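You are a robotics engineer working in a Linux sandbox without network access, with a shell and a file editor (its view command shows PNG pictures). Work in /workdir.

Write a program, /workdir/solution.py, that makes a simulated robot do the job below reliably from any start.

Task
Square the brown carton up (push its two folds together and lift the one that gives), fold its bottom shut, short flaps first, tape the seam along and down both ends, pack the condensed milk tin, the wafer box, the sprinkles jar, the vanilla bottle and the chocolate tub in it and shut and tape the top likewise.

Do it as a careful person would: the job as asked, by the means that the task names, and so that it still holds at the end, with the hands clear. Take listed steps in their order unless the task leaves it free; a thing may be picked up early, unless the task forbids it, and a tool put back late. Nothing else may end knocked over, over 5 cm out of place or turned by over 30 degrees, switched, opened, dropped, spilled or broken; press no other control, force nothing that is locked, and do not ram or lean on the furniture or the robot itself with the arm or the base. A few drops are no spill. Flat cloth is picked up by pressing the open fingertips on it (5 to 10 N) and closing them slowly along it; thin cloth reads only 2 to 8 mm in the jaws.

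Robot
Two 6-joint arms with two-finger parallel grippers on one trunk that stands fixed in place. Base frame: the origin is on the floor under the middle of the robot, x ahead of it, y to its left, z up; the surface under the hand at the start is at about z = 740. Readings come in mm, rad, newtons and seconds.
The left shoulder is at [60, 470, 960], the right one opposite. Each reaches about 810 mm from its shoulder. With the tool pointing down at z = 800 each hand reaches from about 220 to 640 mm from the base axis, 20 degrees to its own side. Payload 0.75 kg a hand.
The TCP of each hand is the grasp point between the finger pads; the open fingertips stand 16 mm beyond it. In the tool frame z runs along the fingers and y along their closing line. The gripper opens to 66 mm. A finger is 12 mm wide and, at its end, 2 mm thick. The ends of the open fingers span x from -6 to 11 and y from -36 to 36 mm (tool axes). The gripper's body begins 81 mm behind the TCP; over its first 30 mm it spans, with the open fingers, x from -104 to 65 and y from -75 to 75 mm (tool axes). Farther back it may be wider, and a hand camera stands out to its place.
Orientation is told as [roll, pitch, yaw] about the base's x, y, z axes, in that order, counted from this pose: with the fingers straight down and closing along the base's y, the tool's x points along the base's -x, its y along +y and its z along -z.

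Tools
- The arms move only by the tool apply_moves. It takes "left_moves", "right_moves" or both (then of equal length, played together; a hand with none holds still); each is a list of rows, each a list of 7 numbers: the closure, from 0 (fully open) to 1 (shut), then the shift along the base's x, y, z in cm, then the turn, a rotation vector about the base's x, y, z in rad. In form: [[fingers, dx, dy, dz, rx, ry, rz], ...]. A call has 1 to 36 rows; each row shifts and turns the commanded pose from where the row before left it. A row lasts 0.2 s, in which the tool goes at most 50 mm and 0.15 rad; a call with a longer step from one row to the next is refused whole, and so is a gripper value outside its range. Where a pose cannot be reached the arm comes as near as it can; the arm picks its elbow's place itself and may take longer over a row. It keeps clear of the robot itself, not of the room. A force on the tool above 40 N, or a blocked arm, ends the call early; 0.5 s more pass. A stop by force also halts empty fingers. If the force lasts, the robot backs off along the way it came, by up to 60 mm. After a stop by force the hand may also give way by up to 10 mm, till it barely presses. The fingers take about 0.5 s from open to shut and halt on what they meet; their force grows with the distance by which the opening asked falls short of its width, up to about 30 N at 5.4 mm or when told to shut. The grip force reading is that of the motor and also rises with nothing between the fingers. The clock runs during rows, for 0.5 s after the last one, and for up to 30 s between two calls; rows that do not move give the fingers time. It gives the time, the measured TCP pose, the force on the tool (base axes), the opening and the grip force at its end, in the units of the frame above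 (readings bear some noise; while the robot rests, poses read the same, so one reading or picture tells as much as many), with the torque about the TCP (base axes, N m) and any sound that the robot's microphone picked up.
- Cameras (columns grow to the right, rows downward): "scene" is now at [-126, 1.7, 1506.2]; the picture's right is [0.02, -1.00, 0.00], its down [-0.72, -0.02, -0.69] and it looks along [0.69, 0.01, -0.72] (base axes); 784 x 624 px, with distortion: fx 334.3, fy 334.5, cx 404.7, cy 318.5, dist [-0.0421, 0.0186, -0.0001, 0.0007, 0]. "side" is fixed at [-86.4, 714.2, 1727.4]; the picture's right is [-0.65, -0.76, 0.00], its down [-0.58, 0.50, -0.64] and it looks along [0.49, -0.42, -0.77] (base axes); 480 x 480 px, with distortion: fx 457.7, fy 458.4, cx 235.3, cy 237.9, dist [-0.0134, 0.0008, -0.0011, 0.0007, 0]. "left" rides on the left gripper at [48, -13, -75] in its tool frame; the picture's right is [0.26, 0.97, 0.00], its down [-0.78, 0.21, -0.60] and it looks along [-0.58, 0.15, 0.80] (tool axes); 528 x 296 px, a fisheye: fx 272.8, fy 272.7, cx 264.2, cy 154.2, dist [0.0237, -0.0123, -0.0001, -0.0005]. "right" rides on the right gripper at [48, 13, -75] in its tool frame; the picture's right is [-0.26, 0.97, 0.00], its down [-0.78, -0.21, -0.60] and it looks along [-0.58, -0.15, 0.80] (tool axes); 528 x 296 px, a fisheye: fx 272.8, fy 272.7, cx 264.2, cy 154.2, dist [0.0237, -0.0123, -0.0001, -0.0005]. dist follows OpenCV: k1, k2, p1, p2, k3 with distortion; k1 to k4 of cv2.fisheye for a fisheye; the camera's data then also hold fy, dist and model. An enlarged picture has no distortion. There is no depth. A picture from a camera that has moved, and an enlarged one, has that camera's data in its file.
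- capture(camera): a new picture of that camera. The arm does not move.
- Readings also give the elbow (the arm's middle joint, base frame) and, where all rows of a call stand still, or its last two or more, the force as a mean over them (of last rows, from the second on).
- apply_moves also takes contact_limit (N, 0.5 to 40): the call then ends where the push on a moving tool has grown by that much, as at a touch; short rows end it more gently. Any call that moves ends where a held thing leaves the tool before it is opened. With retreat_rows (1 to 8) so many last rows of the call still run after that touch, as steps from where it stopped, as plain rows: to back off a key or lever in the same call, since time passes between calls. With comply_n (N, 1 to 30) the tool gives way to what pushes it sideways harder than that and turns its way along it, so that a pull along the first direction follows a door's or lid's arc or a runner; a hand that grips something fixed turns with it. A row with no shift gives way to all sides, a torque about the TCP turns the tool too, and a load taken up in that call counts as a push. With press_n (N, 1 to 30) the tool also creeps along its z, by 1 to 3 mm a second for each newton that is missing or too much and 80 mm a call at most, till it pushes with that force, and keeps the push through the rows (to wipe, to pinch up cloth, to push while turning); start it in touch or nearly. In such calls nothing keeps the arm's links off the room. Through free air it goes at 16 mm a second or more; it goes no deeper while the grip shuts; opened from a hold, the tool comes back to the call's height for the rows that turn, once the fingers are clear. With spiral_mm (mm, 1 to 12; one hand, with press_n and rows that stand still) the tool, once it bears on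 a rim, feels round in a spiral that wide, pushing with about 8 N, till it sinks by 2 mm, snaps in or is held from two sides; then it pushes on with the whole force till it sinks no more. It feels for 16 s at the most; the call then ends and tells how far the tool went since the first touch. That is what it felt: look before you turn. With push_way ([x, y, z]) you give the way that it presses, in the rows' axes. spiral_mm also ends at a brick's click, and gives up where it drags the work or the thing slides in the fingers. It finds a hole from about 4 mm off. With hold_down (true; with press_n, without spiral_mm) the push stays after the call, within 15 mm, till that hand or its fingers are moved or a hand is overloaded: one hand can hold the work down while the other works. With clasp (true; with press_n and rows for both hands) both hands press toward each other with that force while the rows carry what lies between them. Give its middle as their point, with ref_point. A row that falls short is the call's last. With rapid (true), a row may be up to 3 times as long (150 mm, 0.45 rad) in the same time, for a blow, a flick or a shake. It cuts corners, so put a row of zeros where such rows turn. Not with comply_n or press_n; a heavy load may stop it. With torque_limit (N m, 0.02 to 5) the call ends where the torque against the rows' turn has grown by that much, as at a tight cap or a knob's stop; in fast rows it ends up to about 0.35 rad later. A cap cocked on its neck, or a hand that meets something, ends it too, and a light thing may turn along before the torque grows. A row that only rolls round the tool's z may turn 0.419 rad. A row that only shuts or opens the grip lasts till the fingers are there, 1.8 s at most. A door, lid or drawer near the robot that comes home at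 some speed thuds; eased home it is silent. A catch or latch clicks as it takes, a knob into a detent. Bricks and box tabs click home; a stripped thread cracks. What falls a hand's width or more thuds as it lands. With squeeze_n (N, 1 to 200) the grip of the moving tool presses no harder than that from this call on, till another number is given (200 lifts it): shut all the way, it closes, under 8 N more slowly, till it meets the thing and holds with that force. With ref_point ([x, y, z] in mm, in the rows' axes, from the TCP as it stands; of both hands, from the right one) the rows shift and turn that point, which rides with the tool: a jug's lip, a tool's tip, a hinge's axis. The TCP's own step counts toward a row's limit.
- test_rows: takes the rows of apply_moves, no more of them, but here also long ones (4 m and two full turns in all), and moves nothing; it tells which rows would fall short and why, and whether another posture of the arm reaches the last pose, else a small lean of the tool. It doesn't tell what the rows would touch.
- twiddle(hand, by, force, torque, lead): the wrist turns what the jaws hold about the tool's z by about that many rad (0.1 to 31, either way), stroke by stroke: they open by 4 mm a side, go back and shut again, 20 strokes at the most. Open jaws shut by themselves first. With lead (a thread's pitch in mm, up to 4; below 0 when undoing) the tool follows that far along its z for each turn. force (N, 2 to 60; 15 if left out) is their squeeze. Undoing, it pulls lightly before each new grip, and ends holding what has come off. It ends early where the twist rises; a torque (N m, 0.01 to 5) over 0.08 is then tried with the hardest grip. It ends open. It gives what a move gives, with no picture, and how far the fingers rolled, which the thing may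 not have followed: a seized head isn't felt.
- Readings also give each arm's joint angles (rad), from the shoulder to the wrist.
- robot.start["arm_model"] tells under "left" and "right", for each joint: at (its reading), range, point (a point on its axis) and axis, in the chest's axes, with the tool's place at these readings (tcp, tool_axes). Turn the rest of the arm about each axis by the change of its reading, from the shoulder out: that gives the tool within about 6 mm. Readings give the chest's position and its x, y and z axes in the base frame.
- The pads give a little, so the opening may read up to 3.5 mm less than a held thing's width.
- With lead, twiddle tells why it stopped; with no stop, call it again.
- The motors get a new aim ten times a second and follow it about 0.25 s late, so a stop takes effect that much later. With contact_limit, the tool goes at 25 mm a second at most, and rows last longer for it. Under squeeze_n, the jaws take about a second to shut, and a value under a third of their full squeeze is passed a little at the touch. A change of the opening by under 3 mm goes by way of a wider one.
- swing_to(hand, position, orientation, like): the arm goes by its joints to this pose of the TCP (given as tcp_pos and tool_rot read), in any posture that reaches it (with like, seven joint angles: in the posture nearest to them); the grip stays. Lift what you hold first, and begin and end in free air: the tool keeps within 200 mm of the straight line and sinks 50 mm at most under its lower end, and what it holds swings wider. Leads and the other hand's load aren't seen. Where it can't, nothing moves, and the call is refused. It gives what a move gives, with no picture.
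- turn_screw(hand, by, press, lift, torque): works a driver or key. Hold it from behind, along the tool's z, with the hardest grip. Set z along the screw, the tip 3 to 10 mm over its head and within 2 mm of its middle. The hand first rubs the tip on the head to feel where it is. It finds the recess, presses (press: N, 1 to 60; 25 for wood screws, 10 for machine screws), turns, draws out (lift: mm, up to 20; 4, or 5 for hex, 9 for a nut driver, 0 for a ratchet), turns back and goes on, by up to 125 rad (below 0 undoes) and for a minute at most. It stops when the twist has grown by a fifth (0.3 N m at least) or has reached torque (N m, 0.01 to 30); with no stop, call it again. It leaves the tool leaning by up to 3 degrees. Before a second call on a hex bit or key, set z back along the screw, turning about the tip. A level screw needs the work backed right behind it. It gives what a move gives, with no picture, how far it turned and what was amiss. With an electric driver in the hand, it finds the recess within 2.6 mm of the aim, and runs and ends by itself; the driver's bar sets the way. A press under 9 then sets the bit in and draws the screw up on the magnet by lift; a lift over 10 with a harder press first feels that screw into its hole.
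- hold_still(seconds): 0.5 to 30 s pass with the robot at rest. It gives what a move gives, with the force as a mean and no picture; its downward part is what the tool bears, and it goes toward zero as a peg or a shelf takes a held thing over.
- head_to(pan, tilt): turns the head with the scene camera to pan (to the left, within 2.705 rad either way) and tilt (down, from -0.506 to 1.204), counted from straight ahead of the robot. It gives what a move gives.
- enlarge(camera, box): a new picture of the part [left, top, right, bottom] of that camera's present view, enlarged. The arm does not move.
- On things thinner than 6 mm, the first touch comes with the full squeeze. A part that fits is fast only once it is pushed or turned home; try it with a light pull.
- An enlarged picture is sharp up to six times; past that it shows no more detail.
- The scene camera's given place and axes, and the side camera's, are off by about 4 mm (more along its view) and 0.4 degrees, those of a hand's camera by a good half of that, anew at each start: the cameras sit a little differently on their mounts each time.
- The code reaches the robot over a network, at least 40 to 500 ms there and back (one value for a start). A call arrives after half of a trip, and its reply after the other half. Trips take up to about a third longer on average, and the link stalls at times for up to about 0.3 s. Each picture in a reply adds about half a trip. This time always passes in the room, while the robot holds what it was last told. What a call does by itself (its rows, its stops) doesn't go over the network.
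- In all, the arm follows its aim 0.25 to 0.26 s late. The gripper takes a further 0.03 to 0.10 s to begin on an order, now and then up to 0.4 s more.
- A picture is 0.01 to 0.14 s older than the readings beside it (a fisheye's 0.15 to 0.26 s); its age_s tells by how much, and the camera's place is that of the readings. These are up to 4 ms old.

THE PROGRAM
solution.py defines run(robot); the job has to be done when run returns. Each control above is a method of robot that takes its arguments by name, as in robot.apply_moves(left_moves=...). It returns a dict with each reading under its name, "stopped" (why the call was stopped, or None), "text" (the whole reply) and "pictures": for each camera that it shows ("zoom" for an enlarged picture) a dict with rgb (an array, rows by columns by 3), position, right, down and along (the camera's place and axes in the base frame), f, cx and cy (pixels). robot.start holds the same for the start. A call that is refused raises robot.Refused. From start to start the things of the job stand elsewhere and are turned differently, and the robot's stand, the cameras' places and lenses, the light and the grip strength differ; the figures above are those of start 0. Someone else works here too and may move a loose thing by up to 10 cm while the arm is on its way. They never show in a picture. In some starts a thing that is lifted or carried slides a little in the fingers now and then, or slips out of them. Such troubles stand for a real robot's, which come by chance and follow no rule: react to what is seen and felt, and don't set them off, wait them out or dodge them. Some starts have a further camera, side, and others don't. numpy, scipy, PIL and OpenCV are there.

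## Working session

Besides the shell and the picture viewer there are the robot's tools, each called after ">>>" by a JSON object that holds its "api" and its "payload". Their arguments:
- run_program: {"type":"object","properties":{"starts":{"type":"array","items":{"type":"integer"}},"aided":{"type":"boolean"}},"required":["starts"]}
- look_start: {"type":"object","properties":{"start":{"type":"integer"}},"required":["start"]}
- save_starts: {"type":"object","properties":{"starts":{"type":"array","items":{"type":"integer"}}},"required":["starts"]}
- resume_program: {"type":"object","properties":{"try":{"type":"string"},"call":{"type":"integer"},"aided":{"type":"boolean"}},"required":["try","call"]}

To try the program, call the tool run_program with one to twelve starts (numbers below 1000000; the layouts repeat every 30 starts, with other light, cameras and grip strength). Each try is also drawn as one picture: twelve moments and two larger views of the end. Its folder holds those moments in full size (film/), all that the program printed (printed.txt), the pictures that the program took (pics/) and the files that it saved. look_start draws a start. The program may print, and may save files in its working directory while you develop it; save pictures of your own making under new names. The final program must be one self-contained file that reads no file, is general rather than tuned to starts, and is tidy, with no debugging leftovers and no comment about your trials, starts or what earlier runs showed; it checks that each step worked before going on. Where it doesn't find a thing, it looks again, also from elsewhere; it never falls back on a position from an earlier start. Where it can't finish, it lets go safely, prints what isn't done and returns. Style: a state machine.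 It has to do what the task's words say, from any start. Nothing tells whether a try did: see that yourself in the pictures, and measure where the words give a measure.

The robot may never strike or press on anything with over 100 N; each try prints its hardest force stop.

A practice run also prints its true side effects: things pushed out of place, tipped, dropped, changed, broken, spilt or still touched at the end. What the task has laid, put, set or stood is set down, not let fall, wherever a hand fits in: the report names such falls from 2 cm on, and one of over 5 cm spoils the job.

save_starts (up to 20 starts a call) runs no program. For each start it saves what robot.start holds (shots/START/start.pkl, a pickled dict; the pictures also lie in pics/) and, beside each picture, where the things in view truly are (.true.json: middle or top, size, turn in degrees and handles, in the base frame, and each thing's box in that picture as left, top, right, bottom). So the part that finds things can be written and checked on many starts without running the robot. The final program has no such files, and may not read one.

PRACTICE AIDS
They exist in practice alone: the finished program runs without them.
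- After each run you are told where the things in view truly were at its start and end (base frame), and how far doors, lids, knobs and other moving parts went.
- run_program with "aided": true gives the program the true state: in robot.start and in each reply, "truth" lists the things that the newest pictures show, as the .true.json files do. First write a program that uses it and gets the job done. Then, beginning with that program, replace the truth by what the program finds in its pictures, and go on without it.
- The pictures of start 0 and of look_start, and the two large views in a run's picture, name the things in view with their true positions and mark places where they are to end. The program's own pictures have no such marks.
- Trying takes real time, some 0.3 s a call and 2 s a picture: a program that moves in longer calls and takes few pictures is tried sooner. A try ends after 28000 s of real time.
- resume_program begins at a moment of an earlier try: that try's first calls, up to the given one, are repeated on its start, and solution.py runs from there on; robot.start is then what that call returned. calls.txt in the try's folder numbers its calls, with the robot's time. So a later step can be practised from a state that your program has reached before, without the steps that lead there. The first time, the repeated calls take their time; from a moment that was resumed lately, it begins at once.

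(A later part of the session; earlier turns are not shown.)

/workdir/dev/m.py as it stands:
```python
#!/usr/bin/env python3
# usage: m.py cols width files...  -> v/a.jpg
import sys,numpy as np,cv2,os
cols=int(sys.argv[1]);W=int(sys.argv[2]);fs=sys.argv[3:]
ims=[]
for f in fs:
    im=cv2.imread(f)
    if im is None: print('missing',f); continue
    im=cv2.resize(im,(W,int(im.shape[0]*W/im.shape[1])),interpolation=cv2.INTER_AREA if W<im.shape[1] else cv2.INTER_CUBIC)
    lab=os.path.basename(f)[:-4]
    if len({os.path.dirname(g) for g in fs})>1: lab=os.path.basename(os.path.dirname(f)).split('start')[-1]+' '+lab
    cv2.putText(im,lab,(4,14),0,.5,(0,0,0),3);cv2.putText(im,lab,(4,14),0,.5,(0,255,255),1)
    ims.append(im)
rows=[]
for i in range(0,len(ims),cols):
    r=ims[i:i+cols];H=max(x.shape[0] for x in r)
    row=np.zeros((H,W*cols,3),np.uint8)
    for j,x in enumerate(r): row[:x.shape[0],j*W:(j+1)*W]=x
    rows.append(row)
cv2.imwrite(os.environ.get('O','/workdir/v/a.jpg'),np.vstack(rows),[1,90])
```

View /workdir/v/a.jpg

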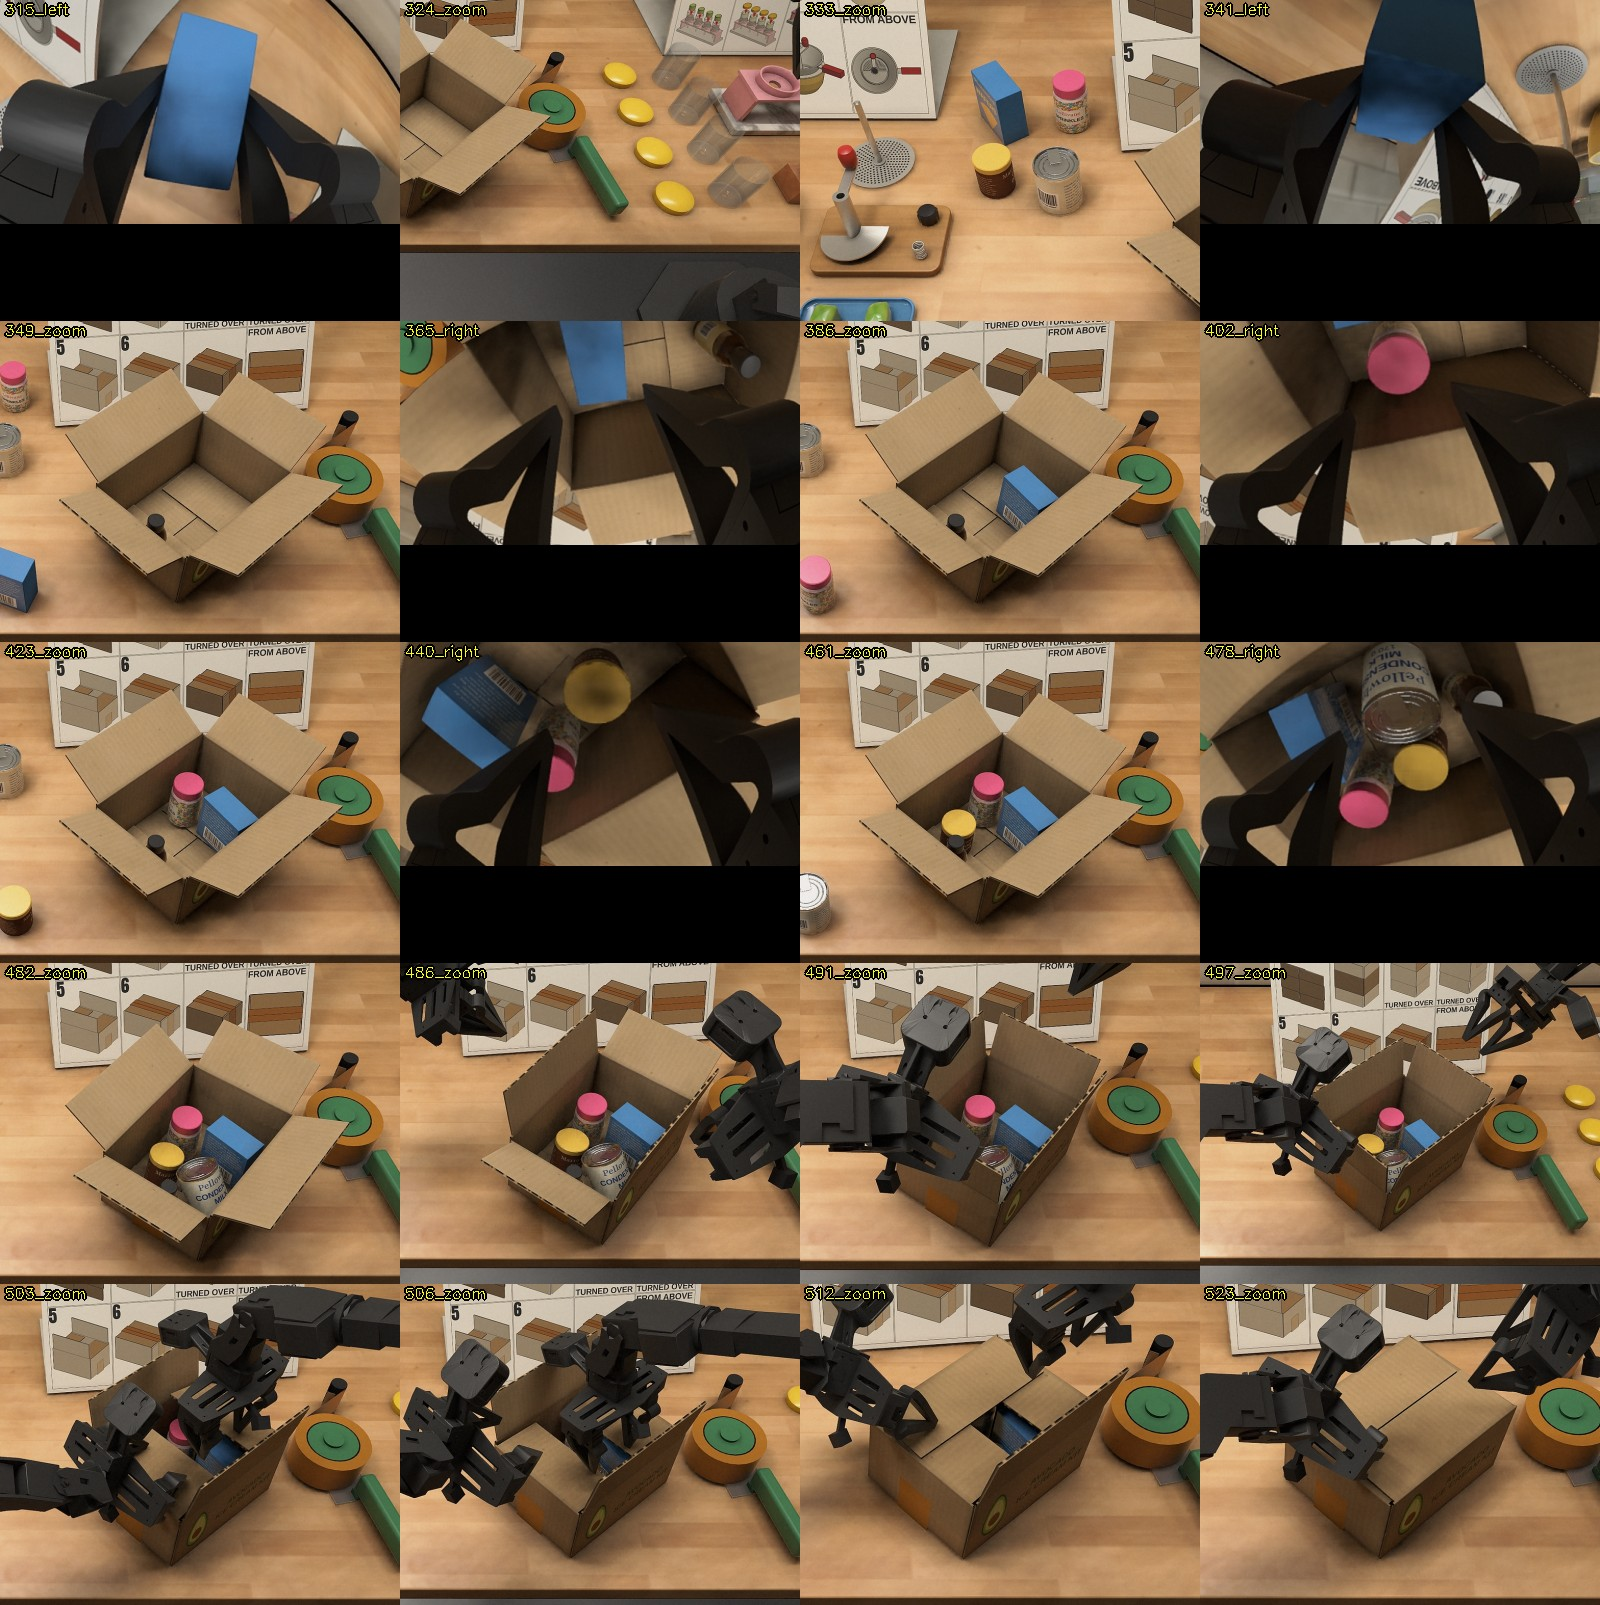

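```bash
cd /workdir && sed -n 520,840p src/p5.py
```

```text
        return self.spread

    def spread(self):
        """Bend the top flaps outward, two opposite ones at a time, so that a hand fits into the carton."""
        for flaps in PAIRS:
            if max(self.carton.flaps[flaps]) > -42:
                strokes = spreading_strokes(self.carton, flaps)
                self.begin_both(strokes, 1)
                self.arms.move(**strokes, speed=70)
                self.look(flaps=dict.fromkeys(flaps, (-110, 10)), reach=24)
                return self.spread
        return self.pack

    def takings(self, side, good, manner, spare=0):
        """The grips with which a hand can see and take a good, first those with the most room, a fair view and the fewest vain tries."""
        solids, sure, found = self.around(good.name), self.around(good.name, self.eyes.room), []
        top, boards = good.top + 20 * heading(np.arange(0, 360, 90)), self.carton.solids()
        for grip in grips(good, *manner):
            stroke = taking_stroke(good, grip)
            eye = lens(side, stroke[0])
            in_reach = all(postures(side, p + (4 + spare) * unit(p - SHOULDER[side]), R) for p, R in stroke[:2])
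            if in_reach and hand_room(side, stroke[1], sure + [good.solid()], grip.opening) > min(self.leeway / 3, 1):
                if not any(board.hides(eye, top).any() for board in boards):
                    trust = (20 if good.shows_top(eye) else 4) - 9 * sum(norm(eye - tried) < 25 for tried in self.vain_tries)
                    found.append((min(ease(side, stroke, solids, grip.opening, good.kind.weight)[0], trust), grip))
        return [grip for room, grip in sorted(found, key=lambda choice: -choice[0]) if room > self.leeway + spare]

    def handy(self, good, spare=4):
        """Tells whether a hand can take a good, and so that it can set it down standing."""
        return any(self.takings(side, good, manner, spare) for manner in manners(good, 60 if good.stands else 50) for side in SIDES)

    def into_carton(self, good, grip):
        """The room left at best, and the place, when the right hand sets a gripped good on an inner flap of the carton's bottom."""
        box, kind, choices = self.carton, good.kind, []
        solids = box.solids()[:8] + [other.solid() for other in self.packed.values()]
        turns = range(0, 360, 15) if kind.radius else kind.slot[2] + np.array([0, 180])
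        for shift in grid((0, -2, 2), (0, -3, 3)) if self.leeway > 0 else grid(range(-8, 9, 4), range(-12, 13, 4)):
            a, b = kind.slot[:2] + shift
            for angle in turns if abs(a) > LONG / 2 - FLAP + 8 else ():
                place = Good.standing(good.name, *box.at(a, b, 0)[:2], box.yaw + angle, FLOOR)
                room = min(hand_room('right', grip_pose(place, grip), solids, kind.width + 8), gap(place, solids), 10)
                choices.append((room - 0.3 * norm(shift), place))
        for room, place in sorted(choices, key=lambda choice: -choice[0]):
            if ease('right', setting_stroke(place, grip, 150))[0] > 10:
                return room, place
        return -np.inf, None

    def packing(self, good, spare=0):
        """A grip with which the right hand can both take a good and set it into the carton, and the place there."""
        best = (self.leeway + spare) / 4, None
        for manner in manners(good, (15 if self.leeway > 0 else 40) - spare) if good.stands else ():
            for grip in {grip.axes[2, 0] > 1e-6: grip for grip in self.takings('right', good, manner, spare)[::-1]}.values():
                room, place = self.into_carton(good, grip)
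                if room > 4.5:
                    return grip, place
                if room > best[0]:
                    best = room, (grip, place)
        return best[1]

    def shift_good(self, good, places, suits):
        """Move a good to one of some places on the table that suits; tells whether a hand can do so."""
        solids, suited, standing = self.around(good.name), {}, all(place.stands for place in places)
        turns = good.yaw + np.array(sorted(range(-160, 181, 20), key=abs)) if standing else [0]
        if standing and not good.kind.radius:
            places, turns = [place.turned(angle) for place in places for angle in (0, 30, -30, 60, -60)], (0, 180)
        places = [place for place in places if gap(place, solids[len(FURNITURE):]) > 6]
        for manner, side in itertools.product(manners(good, 68 if standing else 140, (0, 10, -10, 18, -18)), SIDES):
            reach = UPPER + FORE + HAND * sin(abs(manner[0] - 90 * (not standing))) - 8
            near = [place for place in places if norm((place.centre - SHOULDER[side]) * LEVEL) < reach]
            for place, grip, angle in itertools.product(near, self.takings(side, good, manner)[:4] if near else [], turns):
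                stroke = suited.get(place, True) and setting_stroke(place.turned(angle), grip)
                if stroke and ease(side, stroke, solids, grip.opening, good.kind.weight)[0] > max(self.leeway + 2, 2):
                    suited[place] = suits(place)
                    if suited[place]:
                        if self.take(side, good, grip):
                            self.set_down(side, place.turned(angle), grip, 20, grip.opening)
                            self.goods[good.name] = place
                        return True
        return False

    def bring_near(self, good):
        """Stand a good where the right hand can pack it, or else bring it a step nearer to that; tells whether a hand can do so."""
        later, places = self.opened(), self.free_places(good)
        if self.shift_good(good, places, lambda place: later.packing(place, 5)):
            return True
        if good.stands:
            return not later.handy(good, 0) and self.shift_good(good, places, later.handy)
        lying = [Good(good.name, place.centre * LEVEL + (good.centre[2] - good.floor + TABLE) * Z, good.axes) for place in self.free_places(good, more=18)]
        lying = [place.turned(bearing(SHOULDER[side] - place.centre) - good.yaw) for place in lying for side in SIDES]
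        return self.shift_good(good, places, later.handy) or not later.handy(good, 0) and self.shift_good(good, lying, later.handy)

    def take(self, side, good, grip):
        """Pick a good up, unless it turns out to stand elsewhere or slides in the fingers."""
        arms, width = self.arms, good.kind.width
        self.vain_tries.append(lens(side, taking_stroke(good, grip)[0]))
        self.begin(side, taking_stroke(good, grip), 1 - grip.opening / 66)
        seen = self.eyes.at_hand(side, good)
        if not seen:
            self.missing = good.name
            raise Trouble(f'the {good.name} is not where it was')
        print('   take', side, good.name, grip.tilt, (seen.centre - good.centre)[:2], end='')  #D
        if norm(seen.centre - good.centre) > 8 or not (good.kind.radius and good.stands) and abs(wrap(seen.yaw - good.yaw, 180)) > 8:
            self.goods[good.name] = seen
            return False
        stroke = taking_stroke(Good(good.name, seen.centre, good.axes), grip)
        arms.move(**{side: stroke[:2]}, speed=70)
        arms.move(**{side: (None, None, 1)}, rest=2)
        if abs(arms.opening(side) - width + 1.5) > 5:
            self.release(side, stroke[0], grip.opening)
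            raise Trouble(f'the hand missed the {good.name}')
        arms[side].held, self.carried = [held_balls(good, grip)], (good, grip)
        arms.move(**{side: stroke[2]}, speed=60)
        if arms.opening(side) < 8:
            raise Trouble(f'the {good.name} has slipped from the hand')
        if good.stands and self.regrips < 2 and not self.eyes.in_hand(side, gripped(good, grip, arms.pose(side))):
            self.regrips += 1
            arms.move(**{side: blend(stroke[1], stroke[2], 0.5)}, speed=30)
            self.release(side, stroke[0], grip.opening)
            return False
        self.regrips, self.vain_tries = 0, []
        return True

    def release(self, side, pose, opening):
        """Let go of a good and draw the hand back to a pose."""
        self.arms[side].held, self.carried = [], None
        self.arms.move(**{side: (None, None, 1 - opening / 66)}, rest=2)
        self.arms.move(**{side: pose}, speed=100)

    def carry(self, side, name, stroke):
        """Take a held good to the start of a stroke: straight up, across as low as there is room, and down."""
        arms, start, best = self.arms, self.arms.goal(side), (-30, None)
        solids = TRUNK + self.around(name) + [arms.body(OTHER[side])]
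        for across in carrying_strokes(start, stroke[0]):
            path = trace(side, [start, *across, *stroke], arms[side].q)
            if path is not None and margin(path).min() > 0.04 and np.abs(path[:, 4]).min() > 0.22:
                path = trace(side, [start, *across, stroke[0]], arms[side].q)
                level = forward(side, path)[0][:, 2] > across[0][0][2] - 1
                room = body(side, path, arms.opening(side), arms[side].held).clearance(solids)
                room = (room - 10 * (level & np.roll(level, 1) & np.roll(level, -1)))[1:-1].min()
                if room > best[0]:
                    best = room, across
                if room > 2:
                    break
        if best[0] <= 2:
            with contextlib.suppress(Blocked if best[1] else ()):
                return self.begin(side, stroke, but=[name])
        arms.move(**{side: best[1][0]}, speed=90)
        arms.move(**{side: best[1][1:] + stroke[:1]})

    def set_down(self, side, place, grip, height, opening):
        """Lower a held good from a height onto a place and let go. One that has slid down to its lid hangs lower."""
        arms, kind = self.arms, place.kind
        self.carry(side, place.name, setting_stroke(place, grip, height))
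        if arms.opening(side) < kind.width - 8:
            grip = grip._replace(point=grip.point + kind.depth * Z)
        stroke = setting_stroke(place, grip)
        arms.move(**{side: stroke[1]}, speed=110)
        arms.move(**{side: stroke[2]}, speed=30)
        if arms.opening(side) < 8:
            raise Trouble(f'the {place.name} has slipped from the hand')
        if height > 100 and arms.pose(side)[0][2] > stroke[2][0][2] + 20:
            raise Trouble(f'the {place.name} does not go down into its place')
        self.release(side, stroke[0], opening)

    def pack(self):
        """Set the next good into the carton, or bring one into the right hand's reach."""
        self.rest()
        self.look()
        if not self.goods:
            return self.raise_flaps
        self.goods = self.eyes.goods(self.goods, self.carton.solids())
        for self.leeway in LEEWAYS:
            for good in self.goods.values():
                plan = self.packing(good)
                if plan:
                    if self.take('right', good, plan[0]):
                        self.stow(*plan)
                    return self.pack
            if any(map(self.bring_near, list(self.goods.values()))):
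                return self.pack
        for name in [name for name, good in self.goods.items() if good.floor > TABLE + BOARD]:
            self.packed[name] = self.goods.pop(name)
        return self.raise_flaps

    def fetch(self):
        """With the flaps raised, bring out a good that they kept the hands from."""
        self.rest()
        self.goods = self.eyes.goods(self.goods, self.carton.solids())
        for self.leeway, good in itertools.product(LEEWAYS, self.goods.values()):
            if self.bring_near(good):
                return self.spread if self.opened().handy(self.goods[good.name]) else self.fetch
        self.missing = next(iter(self.goods))
        raise Trouble(f'no hand can get at the {self.missing}')

    def stow(self, grip, place):
        """Set the good in the right hand into the carton, and see that it stands there."""
        self.set_down('right', place, grip, 150, place.kind.width + 8)
        seen = self.eyes.in_carton(place)
        self.packed[place.name] = seen or place
        del self.goods[place.name]
        self.arms.shift(right=60 * Z)
        if not seen:
            self.missing = place.name
            raise Trouble(f'the {place.name} is not to be seen in the carton')

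    def raise_flaps(self):
        """Bring the spread flaps upright again, two opposite ones at a time."""
        for flaps in PAIRS:
            if min(self.carton.flaps[flaps]) < -20:
                strokes = raising_strokes(self.carton, flaps)
                self.begin_both(strokes, 1)
                self.arms.move(**strokes, speed=80)
                self.look(flaps=dict.fromkeys(flaps, (-70, 50)))
                return self.raise_flaps
        return self.fetch if self.goods and self.upright else self.centre if self.astray() else self.fold_short_flaps

    def finish(self):
        self.rest()

    # ---- after a mishap

    def back_off(self, side):
        """Draw a hand back from what it may be touching."""
        p, R = self.arms.goal(side)
        for way in (50 * Z - 25 * R[:, 2], 40 * Z, -30 * R[:, 2]):
            if p[2] < TABLE + 300 and trace(side, [(p, R), (p + way, R)], self.arms[side].q) is not None:
                return self.arms.shift(**{side: way}, speed=60)

    def let_go(self):
        """Put back what the hands still hold, and take both out of the way."""
        arms = self.arms
        for side in SIDES:
            arms[side].press(0)
        arms.settle()
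        for side in SIDES:
            if arms.opening(side) < 8 and (arms[side].held or arms.opening(side) > 1):
                if arms[side].held and self.carried:
                    self.missing, self.carried = self.carried[0].name, None
                arms[side].held = []
                arms.move(**{side: (None, None, 0.6)}, rest=2)
            self.back_off(side)
            if arms[side].held and self.carried:
                self.set_down(side, *self.carried, 20, self.carried[1].opening)
            elif arms[side].held:
                self.bear_gun(Gun.WEIGHT)
                self.lay_gun_down()
        self.rest()
        arms.settle()

    def recover(self):
        """Let go, find the carton and the tape gun again, and go on with the step that the carton's shape calls for."""
        self.let_go()
        if not self.carton:
            return self.survey
        self.gun = self.eyes.gun(self.gun)
        if not self.creased and self.carton.corner > 10:
            self.carton = self.likeliest([self.carton, self.flat_place.sheared(35), self.station(False).sheared(35)], WIDE)
        if self.carton.c[2] < 0.5:
            box = self.look(corners=range(2, 71, 6), reach=WIDE)
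            return self.search if self.missing else self.stand if box.corner > 25 else self.make_room
        if self.shut:
            self.look(flaps=SPRUNG, reach=WIDE)
            return self.check_tape
        self.look(reach=WIDE)
        spans = {k: (40 - 15 * (k >= BACK), 100) if angle > 40 else (-90, 15) if angle < -40 else (-20 - 70 * self.upright, 100)
                 for k, angle in enumerate(self.carton.flaps)}
        box = self.look(flaps=spans, corners=SQUARE if self.carton.corner > 85 else range(24, 97, 3), reach=32)
        if self.missing:
            return self.search
        if box.corner < 78 or not self.upright and max(box.flaps[:2]) < 25:
            return self.stand
        if self.upright and self.goods:
            return self.spread
        self.shut = min(box.flaps) > 25
        return self.check_tape if self.shut else self.raise_flaps

    def search(self):
        """Look everywhere for the good that has gone missing."""
        name = self.missing
        others = [good.solid() for good in {**self.goods, **self.packed}.values() if good.name != name] + self.gun.solids()
        rating, good = self.eyes.anywhere(name, [], self.carton, others)
        if rating < 0.3:
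            rating, good = self.eyes.anywhere(name, self.tour(), self.carton, others)
        if rating < 0.15:
            raise Trouble(f'the {name} is not to be seen')
        stays_packed = self.packed.pop(name, None) and good.floor > TABLE + BOARD
        (self.packed if stays_packed else self.goods)[name], self.missing = good, None
        return self.spread if self.upright else self.make_room

    def astray(self):
        """Tells whether the carton stands too far from its station for the hands to work on it."""
        off = self.carton.pose - self.station(self.upright).pose
        return norm(off[:2]) > 20 or abs(off[2]) > 4.5

    def centre(self):
        """Bring the carton back to its station."""
        target = self.carton.moved(self.station(self.upright).pose)
        strokes = centring_strokes(self.carton, target)
        self.begin_both(strokes, 0)
        self.arms.move(**strokes, speed=45)
        self.look(target, corners=SQUARE, reach=32)
        return self.centre if self.astray() else self.hold_long_flaps if self.shut else self.fold_short_flaps

    def undone(self):
        """The parts of the job that are still to do."""
        parts = ['square the carton up', 'fold its bottom shut', 'tape its bottom', 'pack the ' + ', the '.join(self.goods or GOODS),
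                 'fold its top shut', 'tape its top']
        if self.upright:
            return parts[4 - bool(self.goods) + self.shut + self.taped:]
        return parts[bool(self.carton and self.carton.corner > 78) + self.shut + self.taped:]


def run(robot):
    job = Job(robot)
    state, troubles = job.survey, []
    for _ in range(MOST_STEPS):
        try:
            state = state()
        except (Trouble, robot.Refused) as trouble:
            print(f'{state.__name__}: {trouble}')
            troubles.append(str(trouble))
```

```bash
cd /workdir && sed -n 120,200p src/p3z.py && sed -n 462,486p runs/097_start157/calls.txt | cut -c1-400; grep -n "class Kind" -A70 src/p2.py
```

```text
    def tape_from_hand(self, carton, depths):
        """Tells whether the camera of the right hand sees tape at some depths down the far end."""
        return shows_tape(self.hand_sight(*self.shot('right')), np.array([carton.at(LONG / 2 + BOARD, 0, -c) for c in depths]), carton.b)

    def again(self, sight, good):
        """A good where it was or, if it has been moved, on the table around there; None if it is not to be seen."""
        spots = good.centre * LEVEL + grid(range(-124, 125, 4), range(-124, 125, 4), [0])
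        find = find_good if good.stands else find_fallen
        near = find([sight], good.name, good.centre[None] * LEVEL, good.floor)
        far = find([sight], good.name, spots[(norm(spots - good.centre * LEVEL) < 9) | (self.room.bare_around(spots) > 5)])
        print('   again', good.name, '%.2f %.2f' % (near[0], far[0]), near[1].centre - good.centre, far[1].centre - good.centre, file=open('log.txt', 'a'))  #D
        stays = near[0] > max(0.15, 0.7 * far[0]) and norm(near[1].centre - good.centre) < 12
        return near[1] if stays else far[1] if far[0] > 0.22 else None

    def goods(self, goods, screens):
        """The goods as the scene camera sees them now; one that is hidden or has not been moved stays as it was last seen."""
        centres = np.array([good.centre for good in goods.values()])
        sight = self.head_sight(self.zoom(corners(centres.min(0) - [130, 130, 45], centres.max(0) + [130, 130, 45])), screens)
        seen = {name: self.again(sight, good) or good for name, good in goods.items()}
        return {name: seen[name] if norm(seen[name].centre - good.centre) > 12 else good for name, good in goods.items()}

    def close_sights(self, side, good):
        """The sight of a hand that is near a good and, if that sees it only from the side, the sight of the head."""
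        yield self.hand_sight(*self.shot(side))
        if not good.shows_top(lens(side, self.arms.pose(side))):
            yield self.head_sight(self.zoom(corners(good.centre - [130, 130, 45], good.centre + [130, 130, 45])))

    def at_hand(self, side, good):
        """A good as it is seen once a hand is about to take it, or None."""
        found = filter(None, (self.again(sight, good) for sight in self.close_sights(side, good)))
        return min(found, key=lambda seen: norm(seen.centre - good.centre), default=None)

    def in_hand(self, side, good):
        """Tells whether the good that a hand holds is seen upright where it should be."""
        found = (find_good([sight], good.name, good.centre[None] * LEVEL, good.floor) for sight in self.close_sights(side, good))
        found = (print('   held %.2f' % r, (s.centre - good.centre)[:2], end='') or (r, s) for r, s in found)  #D
        return any(rating > 0.15 and norm(seen.centre - good.centre) < (7 if good.kind.radius else 12) for rating, seen in found)

    def in_carton(self, good):
        """A good that has just been packed, as the camera of the right hand sees it, or None."""
        rating, seen = find_good([self.hand_sight(*self.shot('right'))], good.name, good.centre[None] * LEVEL, FLOOR)
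        print('   packed %.2f' % rating, (seen.centre - good.centre)[:2], end='')  #D
        return seen if rating > 0.17 else None

    def seek(self, find, sights, name, spots, floor):
        """What a finder finds of a good, passing over other things that have looked like it from the first."""
        before = [Sight(*view) for view in self.first_views]
        for _ in range(3):
            rating, good = find(sights, name, spots, floor)
            near = norm((spots - good.centre) * LEVEL) < 24
            if rating < 0.15 or near.sum() < 2 or norm(good.centre - self.first_goods[name].centre) < 50:
                return rating, good
            if find(before, name, spots[near], floor)[0] < 0.8 * rating:
                return rating, good
            spots = spots[~near]
        return 0.0, good

    def anywhere(self, lost, shots, carton, others):
        """The rating and the place of a lost good, standing or lying, on the table or in the carton, by the head and by shots of the hands."""
        screens = carton.solids() + others
        sights = [self.head_sight(view, screens) for view in self.strips()] + [self.hand_sight(*shot, screens) for shot in shots]
        spots = grid(range(180, 760, 6), range(-420, 500, 6), [0])
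        spots = spots[np.min([solid.distance(spots + (TABLE + 30) * Z) for solid in screens], 0) > 12]
        inside = (np.abs((spots - carton.centre) @ carton.axes)[:, :2] < [LONG / 2, SHORT / 2]).all(1) & (carton.c[2] > 0.5)
        places = (spots[~inside & (self.room.distance(spots + (TABLE + 20) * Z) > 0)], TABLE), (spots[inside], FLOOR)
        found = [self.seek(find, sights, lost, *place) for find in (find_good, find_fallen) for place in places if len(place[0]) > 1]
        print('   anywhere', *['%.2f %s' % (r, g.centre) for r, g in found])  #D
        return max(found, key=lambda choice: choice[0])
462 1006.1 s enlarge
463 1007.8 s apply_moves
464 1010.2 s apply_moves
465 1014.4 s apply_moves
466 1017.6 s apply_moves
467 1019.3 s apply_moves
468 1019.6 s enlarge
469 1020.3 s enlarge
470 1025.7 s apply_moves
471 1027.2 s swing_to
472 1029.0 s apply_moves
473 1030.2 s hold_still
474 1030.5 s capture
475 1031.7 s apply_moves
476 1033.9 s apply_moves
477 1035.7 s apply_moves
478 1038.2 s apply_moves
479 1039.5 s hold_still
480 1039.8 s capture
481 1040.2 s enlarge
482 1042.0 s apply_moves
483 1043.6 s swing_to
484 1050.2 s apply_moves
485 1051.5 s hold_still
486 1051.8 s capture
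```

```bash
cd /workdir && cat dev/pc.py; python3 dev/pc.py 097 157 350 410; ls runs/097_start157; sed -n 1,140p src/p2.py | grep -n "Kind" ; grep -n "^Kind\|^GOODS" -A14 src/p2.py; grep -n "def setting_stroke" -B25 -A25 src/p4.py
```

```text
import sys,glob,os,json,numpy as np
d=glob.glob(f'/workdir/runs/{int(sys.argv[1]):03d}_start{sys.argv[2]}')[0];a,b=map(int,sys.argv[3:5])
fs=sorted(glob.glob(d+'/pics/*.png'),key=lambda f:int(os.path.basename(f).split('_')[0]));fs=[f for f in fs if '/000_' not in f];k=0
for l in open(d+'/calls.txt'):
    n,t,_,c=l.split()[:4];f=None
    if c in('capture','enlarge'): f=fs[k];k+=1
    if a<=int(n)<=b:
        j=f and json.load(open(f[:-3]+'json'))
        print(f'{n}:'+(os.path.basename(f)[:-4]+(str(np.round(j['position']).astype(int).tolist()) if c=='capture' else '') if f else c[:2]+f'{float(t):.0f}'),end=' ')
print()
350:ap755 351:ap756 352:ho758 353:402_right[405, -164, 950] 354:ap760 355:ap763 356:405_zoom 357:406_zoom 358:ap778 359:ho779 360:410_left[547, 156, 926] 361:ap781 362:ap784 363:ap785 364:ho786 365:415_left[551, 159, 890] 366:ap788 367:ap791 368:ap792 369:ap794 370:ap795 371:ap797 372:ap800 373:423_zoom 374:424_zoom 375:ap808 376:ho810 377:427_right[263, 36, 922] 378:ap812 379:ap814 380:ap815 381:ho816 382:432_right[265, 42, 888] 383:ap821 384:ap823 385:ap825 386:ap826 387:ap828 388:ho829 389:440_right[341, -93, 932] 390:ap831 391:ap835 392:443_zoom 393:444_zoom 394:ap850 395:ho851 396:447_left[538, 81, 934] 397:ap854 398:ap855 399:ap856 400:ho858 401:452_left[539, 81, 899] 402:ap859 403:ap862 404:ap863 405:ap864 406:ap866 407:ap867 408:ap871 409:461_zoom 410:462_zoom 
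calls.txt
film
film.png
pics
printed.txt
solution.py
109:Kind = namedtuple('Kind', 'half radius height width depth lid colour weight slot')
111:    'condensed milk tin': Kind((0, 0), 27.0, 66.0, 54.0, 9.0, (27.0, 3.0), 'silver', 1.9, (-35, -42, 0)),
112:    'wafer box': Kind((35, 18), 0.0, 80.0, 36.0, 10.0, (18.0, 0.0), 'blue', 0.6, (44, -28, 90)),
113:    'sprinkles jar': Kind((0, 0), 22.0, 75.0, 44.0, 11.0, (21.0, 12.0), 'pink', 1.0, (38, 41, 0)),
114:    'vanilla bottle': Kind((0, 0), 17.0, 82.0, 34.0, 23.0, (10.0, 13.0), 'black', 0.9, (-75, -1, 0)),
115:    'chocolate tub': Kind((0, 0), 23.0, 54.0, 46.0, 7.0, (23.5, 7.0), 'yellow', 0.8, (-39, 29, 0)),
109:Kind = namedtuple('Kind', 'half radius height width depth lid colour weight slot')
110:GOODS = {
111-    'condensed milk tin': Kind((0, 0), 27.0, 66.0, 54.0, 9.0, (27.0, 3.0), 'silver', 1.9, (-35, -42, 0)),
112-    'wafer box': Kind((35, 18), 0.0, 80.0, 36.0, 10.0, (18.0, 0.0), 'blue', 0.6, (44, -28, 90)),
113-    'sprinkles jar': Kind((0, 0), 22.0, 75.0, 44.0, 11.0, (21.0, 12.0), 'pink', 1.0, (38, 41, 0)),
114-    'vanilla bottle': Kind((0, 0), 17.0, 82.0, 34.0, 23.0, (10.0, 13.0), 'black', 0.9, (-75, -1, 0)),
115-    'chocolate tub': Kind((0, 0), 23.0, 54.0, 46.0, 7.0, (23.5, 7.0), 'yellow', 0.8, (-39, 29, 0)),
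116-}
117-
118-
119-class Good:
120-    """One of the things to pack, told by its centre and its axes."""
121-
122-    def __init__(self, name, centre, axes):
123-        self.name, self.kind, self.centre, self.axes = name, GOODS[name], np.array(centre, float), axes
124-        self.stands = axes[2, 2] > 0.5
213-def grips(good, tilt, swivel, cant):
214-    ways = range(0, 360, 15) if good.kind.radius else (0, 180)
215-    for way, roll in itertools.product(ways, (0, 180) if tilt else (0,)):
216-        axes = leaning(heading(way), tilt, roll)
217-        point = (good.kind.height / 2 - good.kind.depth) * Z - 3 * axes[:, 0]
218-        point = point if good.stands else -8 * axes[:, 2] - 3 * axes[:, 0]
219-        yield Grip(point, axes, turn(Z, swivel) @ turn(X, cant), min(good.kind.width + 22 + abs(swivel) + abs(cant), 66), tilt)
220-
221-
222-def grip_pose(good, grip):
223-    return good.centre + good.axes @ grip.point, good.axes @ grip.axes
224-
225-
226-def gripped(good, grip, pose):
227-    """A good where a hand at a pose holds it."""
228-    axes = pose[1] @ grip.axes.T
229-    return Good(good.name, pose[0] - axes @ grip.point, axes)
230-
231-
232-def taking_stroke(good, grip):
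233-    p, R = grip_pose(good, grip)
234-    coming = good.axes @ grip.skew @ grip.axes
235-    return [(p - 50 * coming[:, 2] + 10 * Z, coming), (p, coming), (p + 20 * Z - 3 * coming[:, 2], coming)]
236-
237-
238:def setting_stroke(good, grip, height=60):
239-    p, R = grip_pose(good, grip)
240-    return [(p + height * Z, R), (p + 15 * Z, R), (p, R)]
241-
242-
243-def carrying_strokes(start, end):
244-    """Level ways from above one pose to above another, turning either way round; the lowest first."""
245-    spin = rotvec(end[1] @ start[1].T)
246-    for rise, way in itertools.product(range(0, 201, 20), (spin, spin - 2 * np.pi * unit(spin + 1e-9))):
247-        height = max(start[0][2], end[0][2]) + rise
248-        yield [((start[0] + t * (end[0] - start[0])) * LEVEL + height * Z, rotation(t * way) @ start[1]) for t in np.linspace(0, 1, 5)]
249-
250-
251-def held_balls(good, grip):
252-    """A gripped good as balls in tool axes."""
253-    kind = good.kind
254-    radius = kind.radius or kind.half[1]
255-    centres = np.array([[x * (kind.half[0] - kind.half[1]), 0, z * (kind.height / 2 - radius + 4)] for x in (-1, 1) for z in (-1, 0, 1)])
256-    return np.column_stack([(centres - grip.point) @ grip.axes, np.full(len(centres), radius + 2)])
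257-
258-
259-def hand_room(side, pose, solids, opening):
260-    local = hand_balls(side, opening)
261-    return Balls(pose[0] + local[:, :3] @ pose[1].T, local[:, 3]).clearance(solids)
262-
263-
```

```bash
cd /workdir && P=runs/097_start157/pics && python3 dev/m.py 3 530 $P/461_zoom.png $P/462_zoom.png $P/482_zoom.png $P/466_right.png $P/471_right.png $P/478_right.png
```

```text
(no output)
```

View /workdir/v/a.jpg

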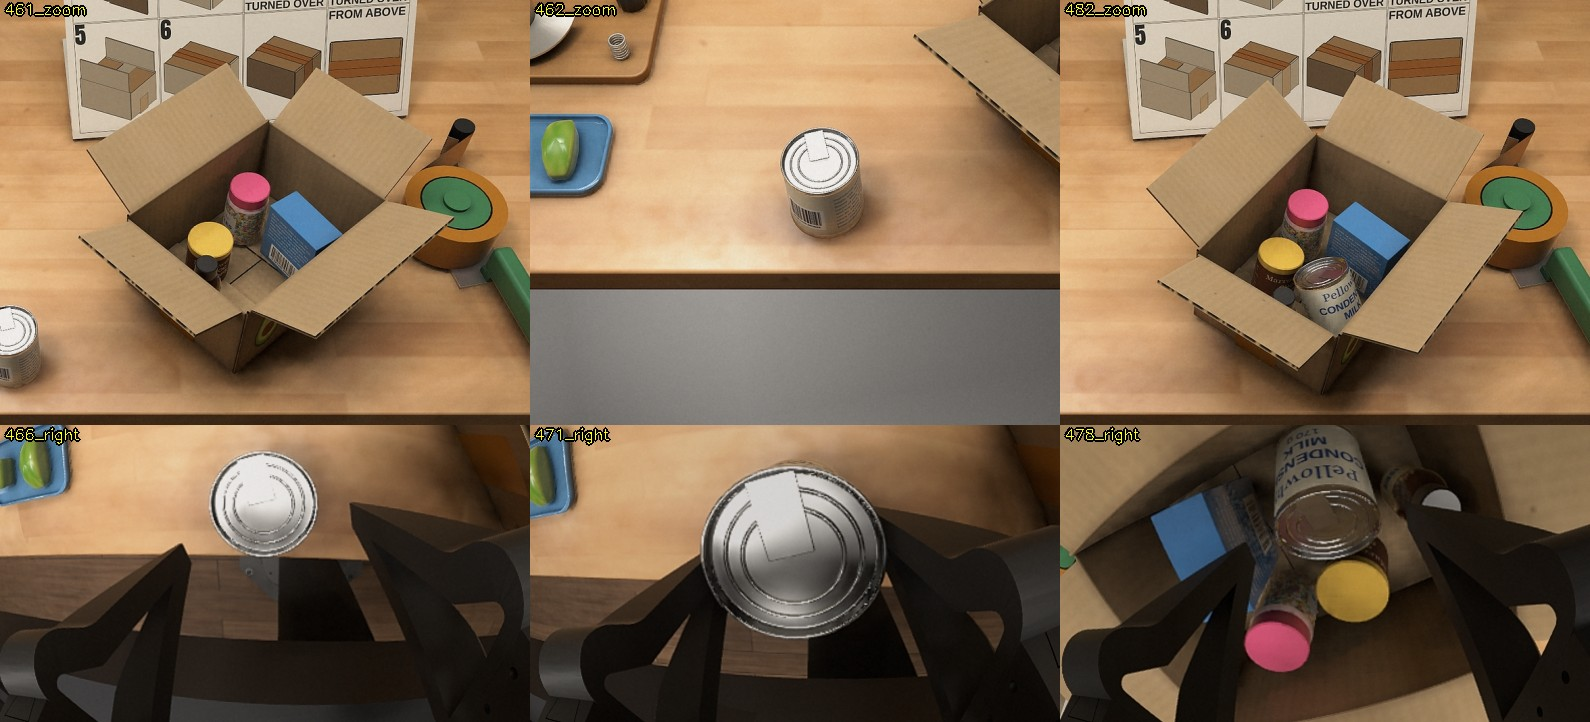

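```bash
cd /workdir && sed -n 1,108p src/p2.py; cat runs/097_start157/pics/482_zoom.json; sed -n 1,56p src/p3z.py
```

```text
# ---------------------------------------------------------------- the things

LONG, SHORT, WALL, FLAP, BOARD = 200.0, 150.0, 111.0, 75.0, 3.5
FLOOR = TABLE + 2 * BOARD
NEAR, FAR, BACK, FRONT = range(4)


class Carton:
    """The carton. Its axes are a along the long walls, b across them and c toward the end that is being shut.

    The corner is the angle between its walls. A flap's angle counts inward from the plane of its wall."""

    def __init__(self, centre, axes, corner=90.0, flaps=(0, 0, 0, 0), far_flaps=0.0):
        self.centre, self.axes, self.corner = np.array(centre, float), axes, corner
        self.flaps, self.far_flaps = np.array(flaps, float), far_flaps
        self.a, self.b, self.c = axes.T
        self.yaw = bearing(self.a)
        self.pose = np.r_[self.centre[:2], self.yaw]

    @classmethod
    def lying(cls, x, y, yaw, corner=2.0):
        a = heading(yaw)
        return cls([x, y, TABLE + BOARD + SHORT / 2 * sin(corner)], np.column_stack([a, Z, np.cross(a, Z)]), corner)

    @classmethod
    def standing(cls, x, y, yaw, upright, corner=90.0, flaps=(0, 0, 0, 0)):
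        """Upright on its shut bottom, or bottom up on its open top flaps."""
        foot = BOARD / 2 if upright else FLAP + 1
        return cls([x, y, TABLE + foot + WALL / 2], turn(Z, yaw), corner, flaps, 90.0 * upright)

    def moved(self, pose):
        return Carton([*pose[:2], self.centre[2]], turn(Z, pose[2] - self.yaw) @ self.axes, self.corner, self.flaps, self.far_flaps)

    def folded(self, angles):
        return Carton(self.centre, self.axes, self.corner, [angles.get(k, self.flaps[k]) for k in range(4)], self.far_flaps)

    def sheared(self, corner):
        """The carton with another angle between its walls, its back wall staying in place, or the wall that it lies on."""
        shift = SHORT / 2 * (self.a * (cos(self.corner) - cos(corner)) + self.b * (sin(self.corner) - sin(corner)))
        return Carton(self.centre + shift * (-1 if self.b[2] > 0.5 else 1), self.axes, corner, self.flaps, self.far_flaps)

    def at(self, a, b, c):
        """A point, counted from the middle of the rim."""
        return self.centre + self.axes @ [a, b, c + WALL / 2]

    def wall(self, k):
        """The middle of a wall's board, its outward normal, its direction and its half length."""
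        across = self.a * cos(self.corner) + self.b * sin(self.corner)
        sign = 1 if k in (FAR, BACK) else -1
        if k in (NEAR, FAR):
            out = sign * np.cross(across, self.c)
            return self.centre + sign * LONG / 2 * self.a + BOARD / 2 * out, out, across, SHORT / 2
        return self.centre + sign * (SHORT / 2 * across + BOARD / 2 * self.b), sign * self.b, self.a, LONG / 2

    def flap(self, k, angle, radius, off=0.0, along=0.0, end=1):
        """The point of a flap at a radius from its crease, so far outside the middle of its board."""
        middle, out, way, _ = self.wall(k)
        up = end * self.c
        crease = middle + (WALL / 2 - BOARD * (k in (NEAR, FAR))) * up + along * way
        return crease + radius * (cos(angle) * up - sin(angle) * out) + off * (cos(angle) * out + sin(angle) * up)

    def solids(self):
        """The four walls, the four flaps at the end in hand and the four at the other end; the third axis of each is its normal."""
        walls, flaps = [], {1: [], -1: []}
        for k in range(4):
            middle, out, way, half = self.wall(k)
            height = WALL / 2 - BOARD * (k in (NEAR, FAR))
            walls.append(Solid(middle, [half + 1.5, height, BOARD / 2], np.column_stack([way, self.c, out])))
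            for end, angle in ((1, self.flaps[k]), (-1, self.far_flaps)):
                centre = self.flap(k, angle, FLAP / 2, end=end)
                axes = [way] + [self.flap(k, angle, FLAP / 2 + r, 1 - r, end=end) - centre for r in (1, 0)]
                flaps[end].append(Solid(centre, [half - 3, FLAP / 2, BOARD / 2], np.column_stack(axes)))
        return walls + flaps[1] + flaps[-1]


class Gun:
    """The tape gun, told by its roller and its axes: x from the handle to the roller, y toward the roll, z along the roller."""

    ROLL, ROLL_RADIUS, HALF_WIDTH = np.array([-104.5, 60.0, 0.0]), 53.0, 29.0
    HANDLE = np.array([-190.0, 34.0, 0.0])
    WEIGHT, WEIGHT_AT = 3.7, np.array([-125.0, 45.0, 0.0])
    BALLS = np.array([[0, 5, 0, 32], [-50, 20, 0, 36], [-104.5, 60, 0, 58], [-235, 34, 0, 20], [-280, 34, 0, 20]], float)

    def __init__(self, x, y, yaw):
        self.roller, self.yaw, self.axes = np.array([x, y, TABLE + self.HALF_WIDTH]), yaw, turn(Z, yaw)

    @classmethod
    def by_roll(cls, pose):
        return cls(*(pose - turn(Z, pose[2]) @ cls.ROLL)[:2], pose[2])

    def at(self, point):
        return self.roller + np.asarray(point) @ self.axes.T

    def solids(self):
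        return [Solid(self.at(self.ROLL), [0, 0, self.HALF_WIDTH], radius=self.ROLL_RADIUS),
                Solid(self.at([-30, 10, 0]), [42, 22, self.HALF_WIDTH], self.axes),
                Solid(self.at([-215, 34, 0]), [80, 11, 17], self.axes)]

    @staticmethod
    def hold(angle):
        """Tool axes on the handle, in the gun's axes, with the hand leaning over the tail."""
        return turn(Y, -angle) @ TOOL_DOWN @ turn(Z, 180)


# Half sizes of the flat sides, radius, height, width in the jaws, how far below the top it is gripped,
# radius and height of the lid, colour of the top, weight, and the place (a, b, turn) in the carton.
{"position": [-130.7, 0.1, 1499.1], "right": [0.0012, -1.0, 0.0], "down": [-0.783, -0.001, -0.622], "along": [0.622, 0.0008, -0.783], "f": 1274.2, "cx": 162.6, "cy": 339.5, "age_s": 0.125}

# ---------------------------------------------------------------- the eyes

# Postures in which a hand's camera sees the table from many sides, the hand staying high above it.
OUTLOOKS = np.radians([[2, 20, 88, 52, 74, 117], [37, 33, 79, 46, 47, 95], [65, 29, 67, -9, 85, 97], [43, 26, 76, -15, 69, 36],
                       [67, -13, 125, -42, 60, -112], [77, 14, 94, -44, 74, -117], [42, 39, 53, -22, 62, -128], [20, 27, 72, -1, 82, -124]])
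STRIPS = ((120, 560), (-180, 320), (-500, 80), (-740, -260))
ANYWHERE = grid(range(200, 740, 6), range(-340, 400, 6), [0])


def corners(low, high):
    return np.array(list(itertools.product(*zip(low, high))), float)


def padded(solid, by):
    return Solid(solid.centre, solid.half + by, solid.axes, solid.radius)


class Eyes:
    """Takes pictures and finds the things in them."""

    def __init__(self, robot, arms):
        self.robot, self.arms = robot, arms
        self.mounts = {camera: np.zeros(6) for camera in ('scene', *SIDES)}
        self.scene = self.room = self.first_views = self.first_goods = None

    def aim(self):
        self.robot.head_to(pan=0.0, tilt=0.9)
        self.scene = View(self.robot.capture(camera='scene')['pictures']['scene'])

    def zoom(self, points):
        """An enlarged view of the scene camera that holds some points."""
        pixels = self.scene.project(points)
        box = np.clip([pixels.min(0) - 6, pixels.max(0) + 6], 0, self.scene.size).astype(int).ravel().tolist()
        return View(self.robot.enlarge(camera='scene', box=box)['pictures']['zoom'])

    def strips(self):
        """Enlarged views that together hold the table."""
        return [self.zoom(corners((190, low, TABLE), (730, high, TABLE + 90))) for low, high in STRIPS]

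    def shot(self, side):
        """A hand, its joint readings and the view of its camera."""
        self.arms.last = self.robot.hold_still(seconds=0.5)
        return side, self.arms.joints(side) - self.arms[side].offset, View(self.robot.capture(camera=side)['pictures'][side])

    def head_sight(self, view, screens=()):
        return Sight(view.moved(self.mounts['scene']), [*screens, TRUNK[0], *map(self.arms.body, SIDES)])

    def hand_sight(self, side, reading, view, screens=()):
        p, R = forward(side, reading + self.arms[side].offset)[:2]
        fingers = hand_balls(side, self.arms.opening(side))[len(PALM) + 1:]
        view = view.moved(self.mounts[side]).carried(forward(side, reading, NOMINAL), (p, R))
        return Sight(view, [*screens, Balls(p + fingers[:, :3] @ R.T, fingers[:, 3])])

    def survey(self, shots):
```

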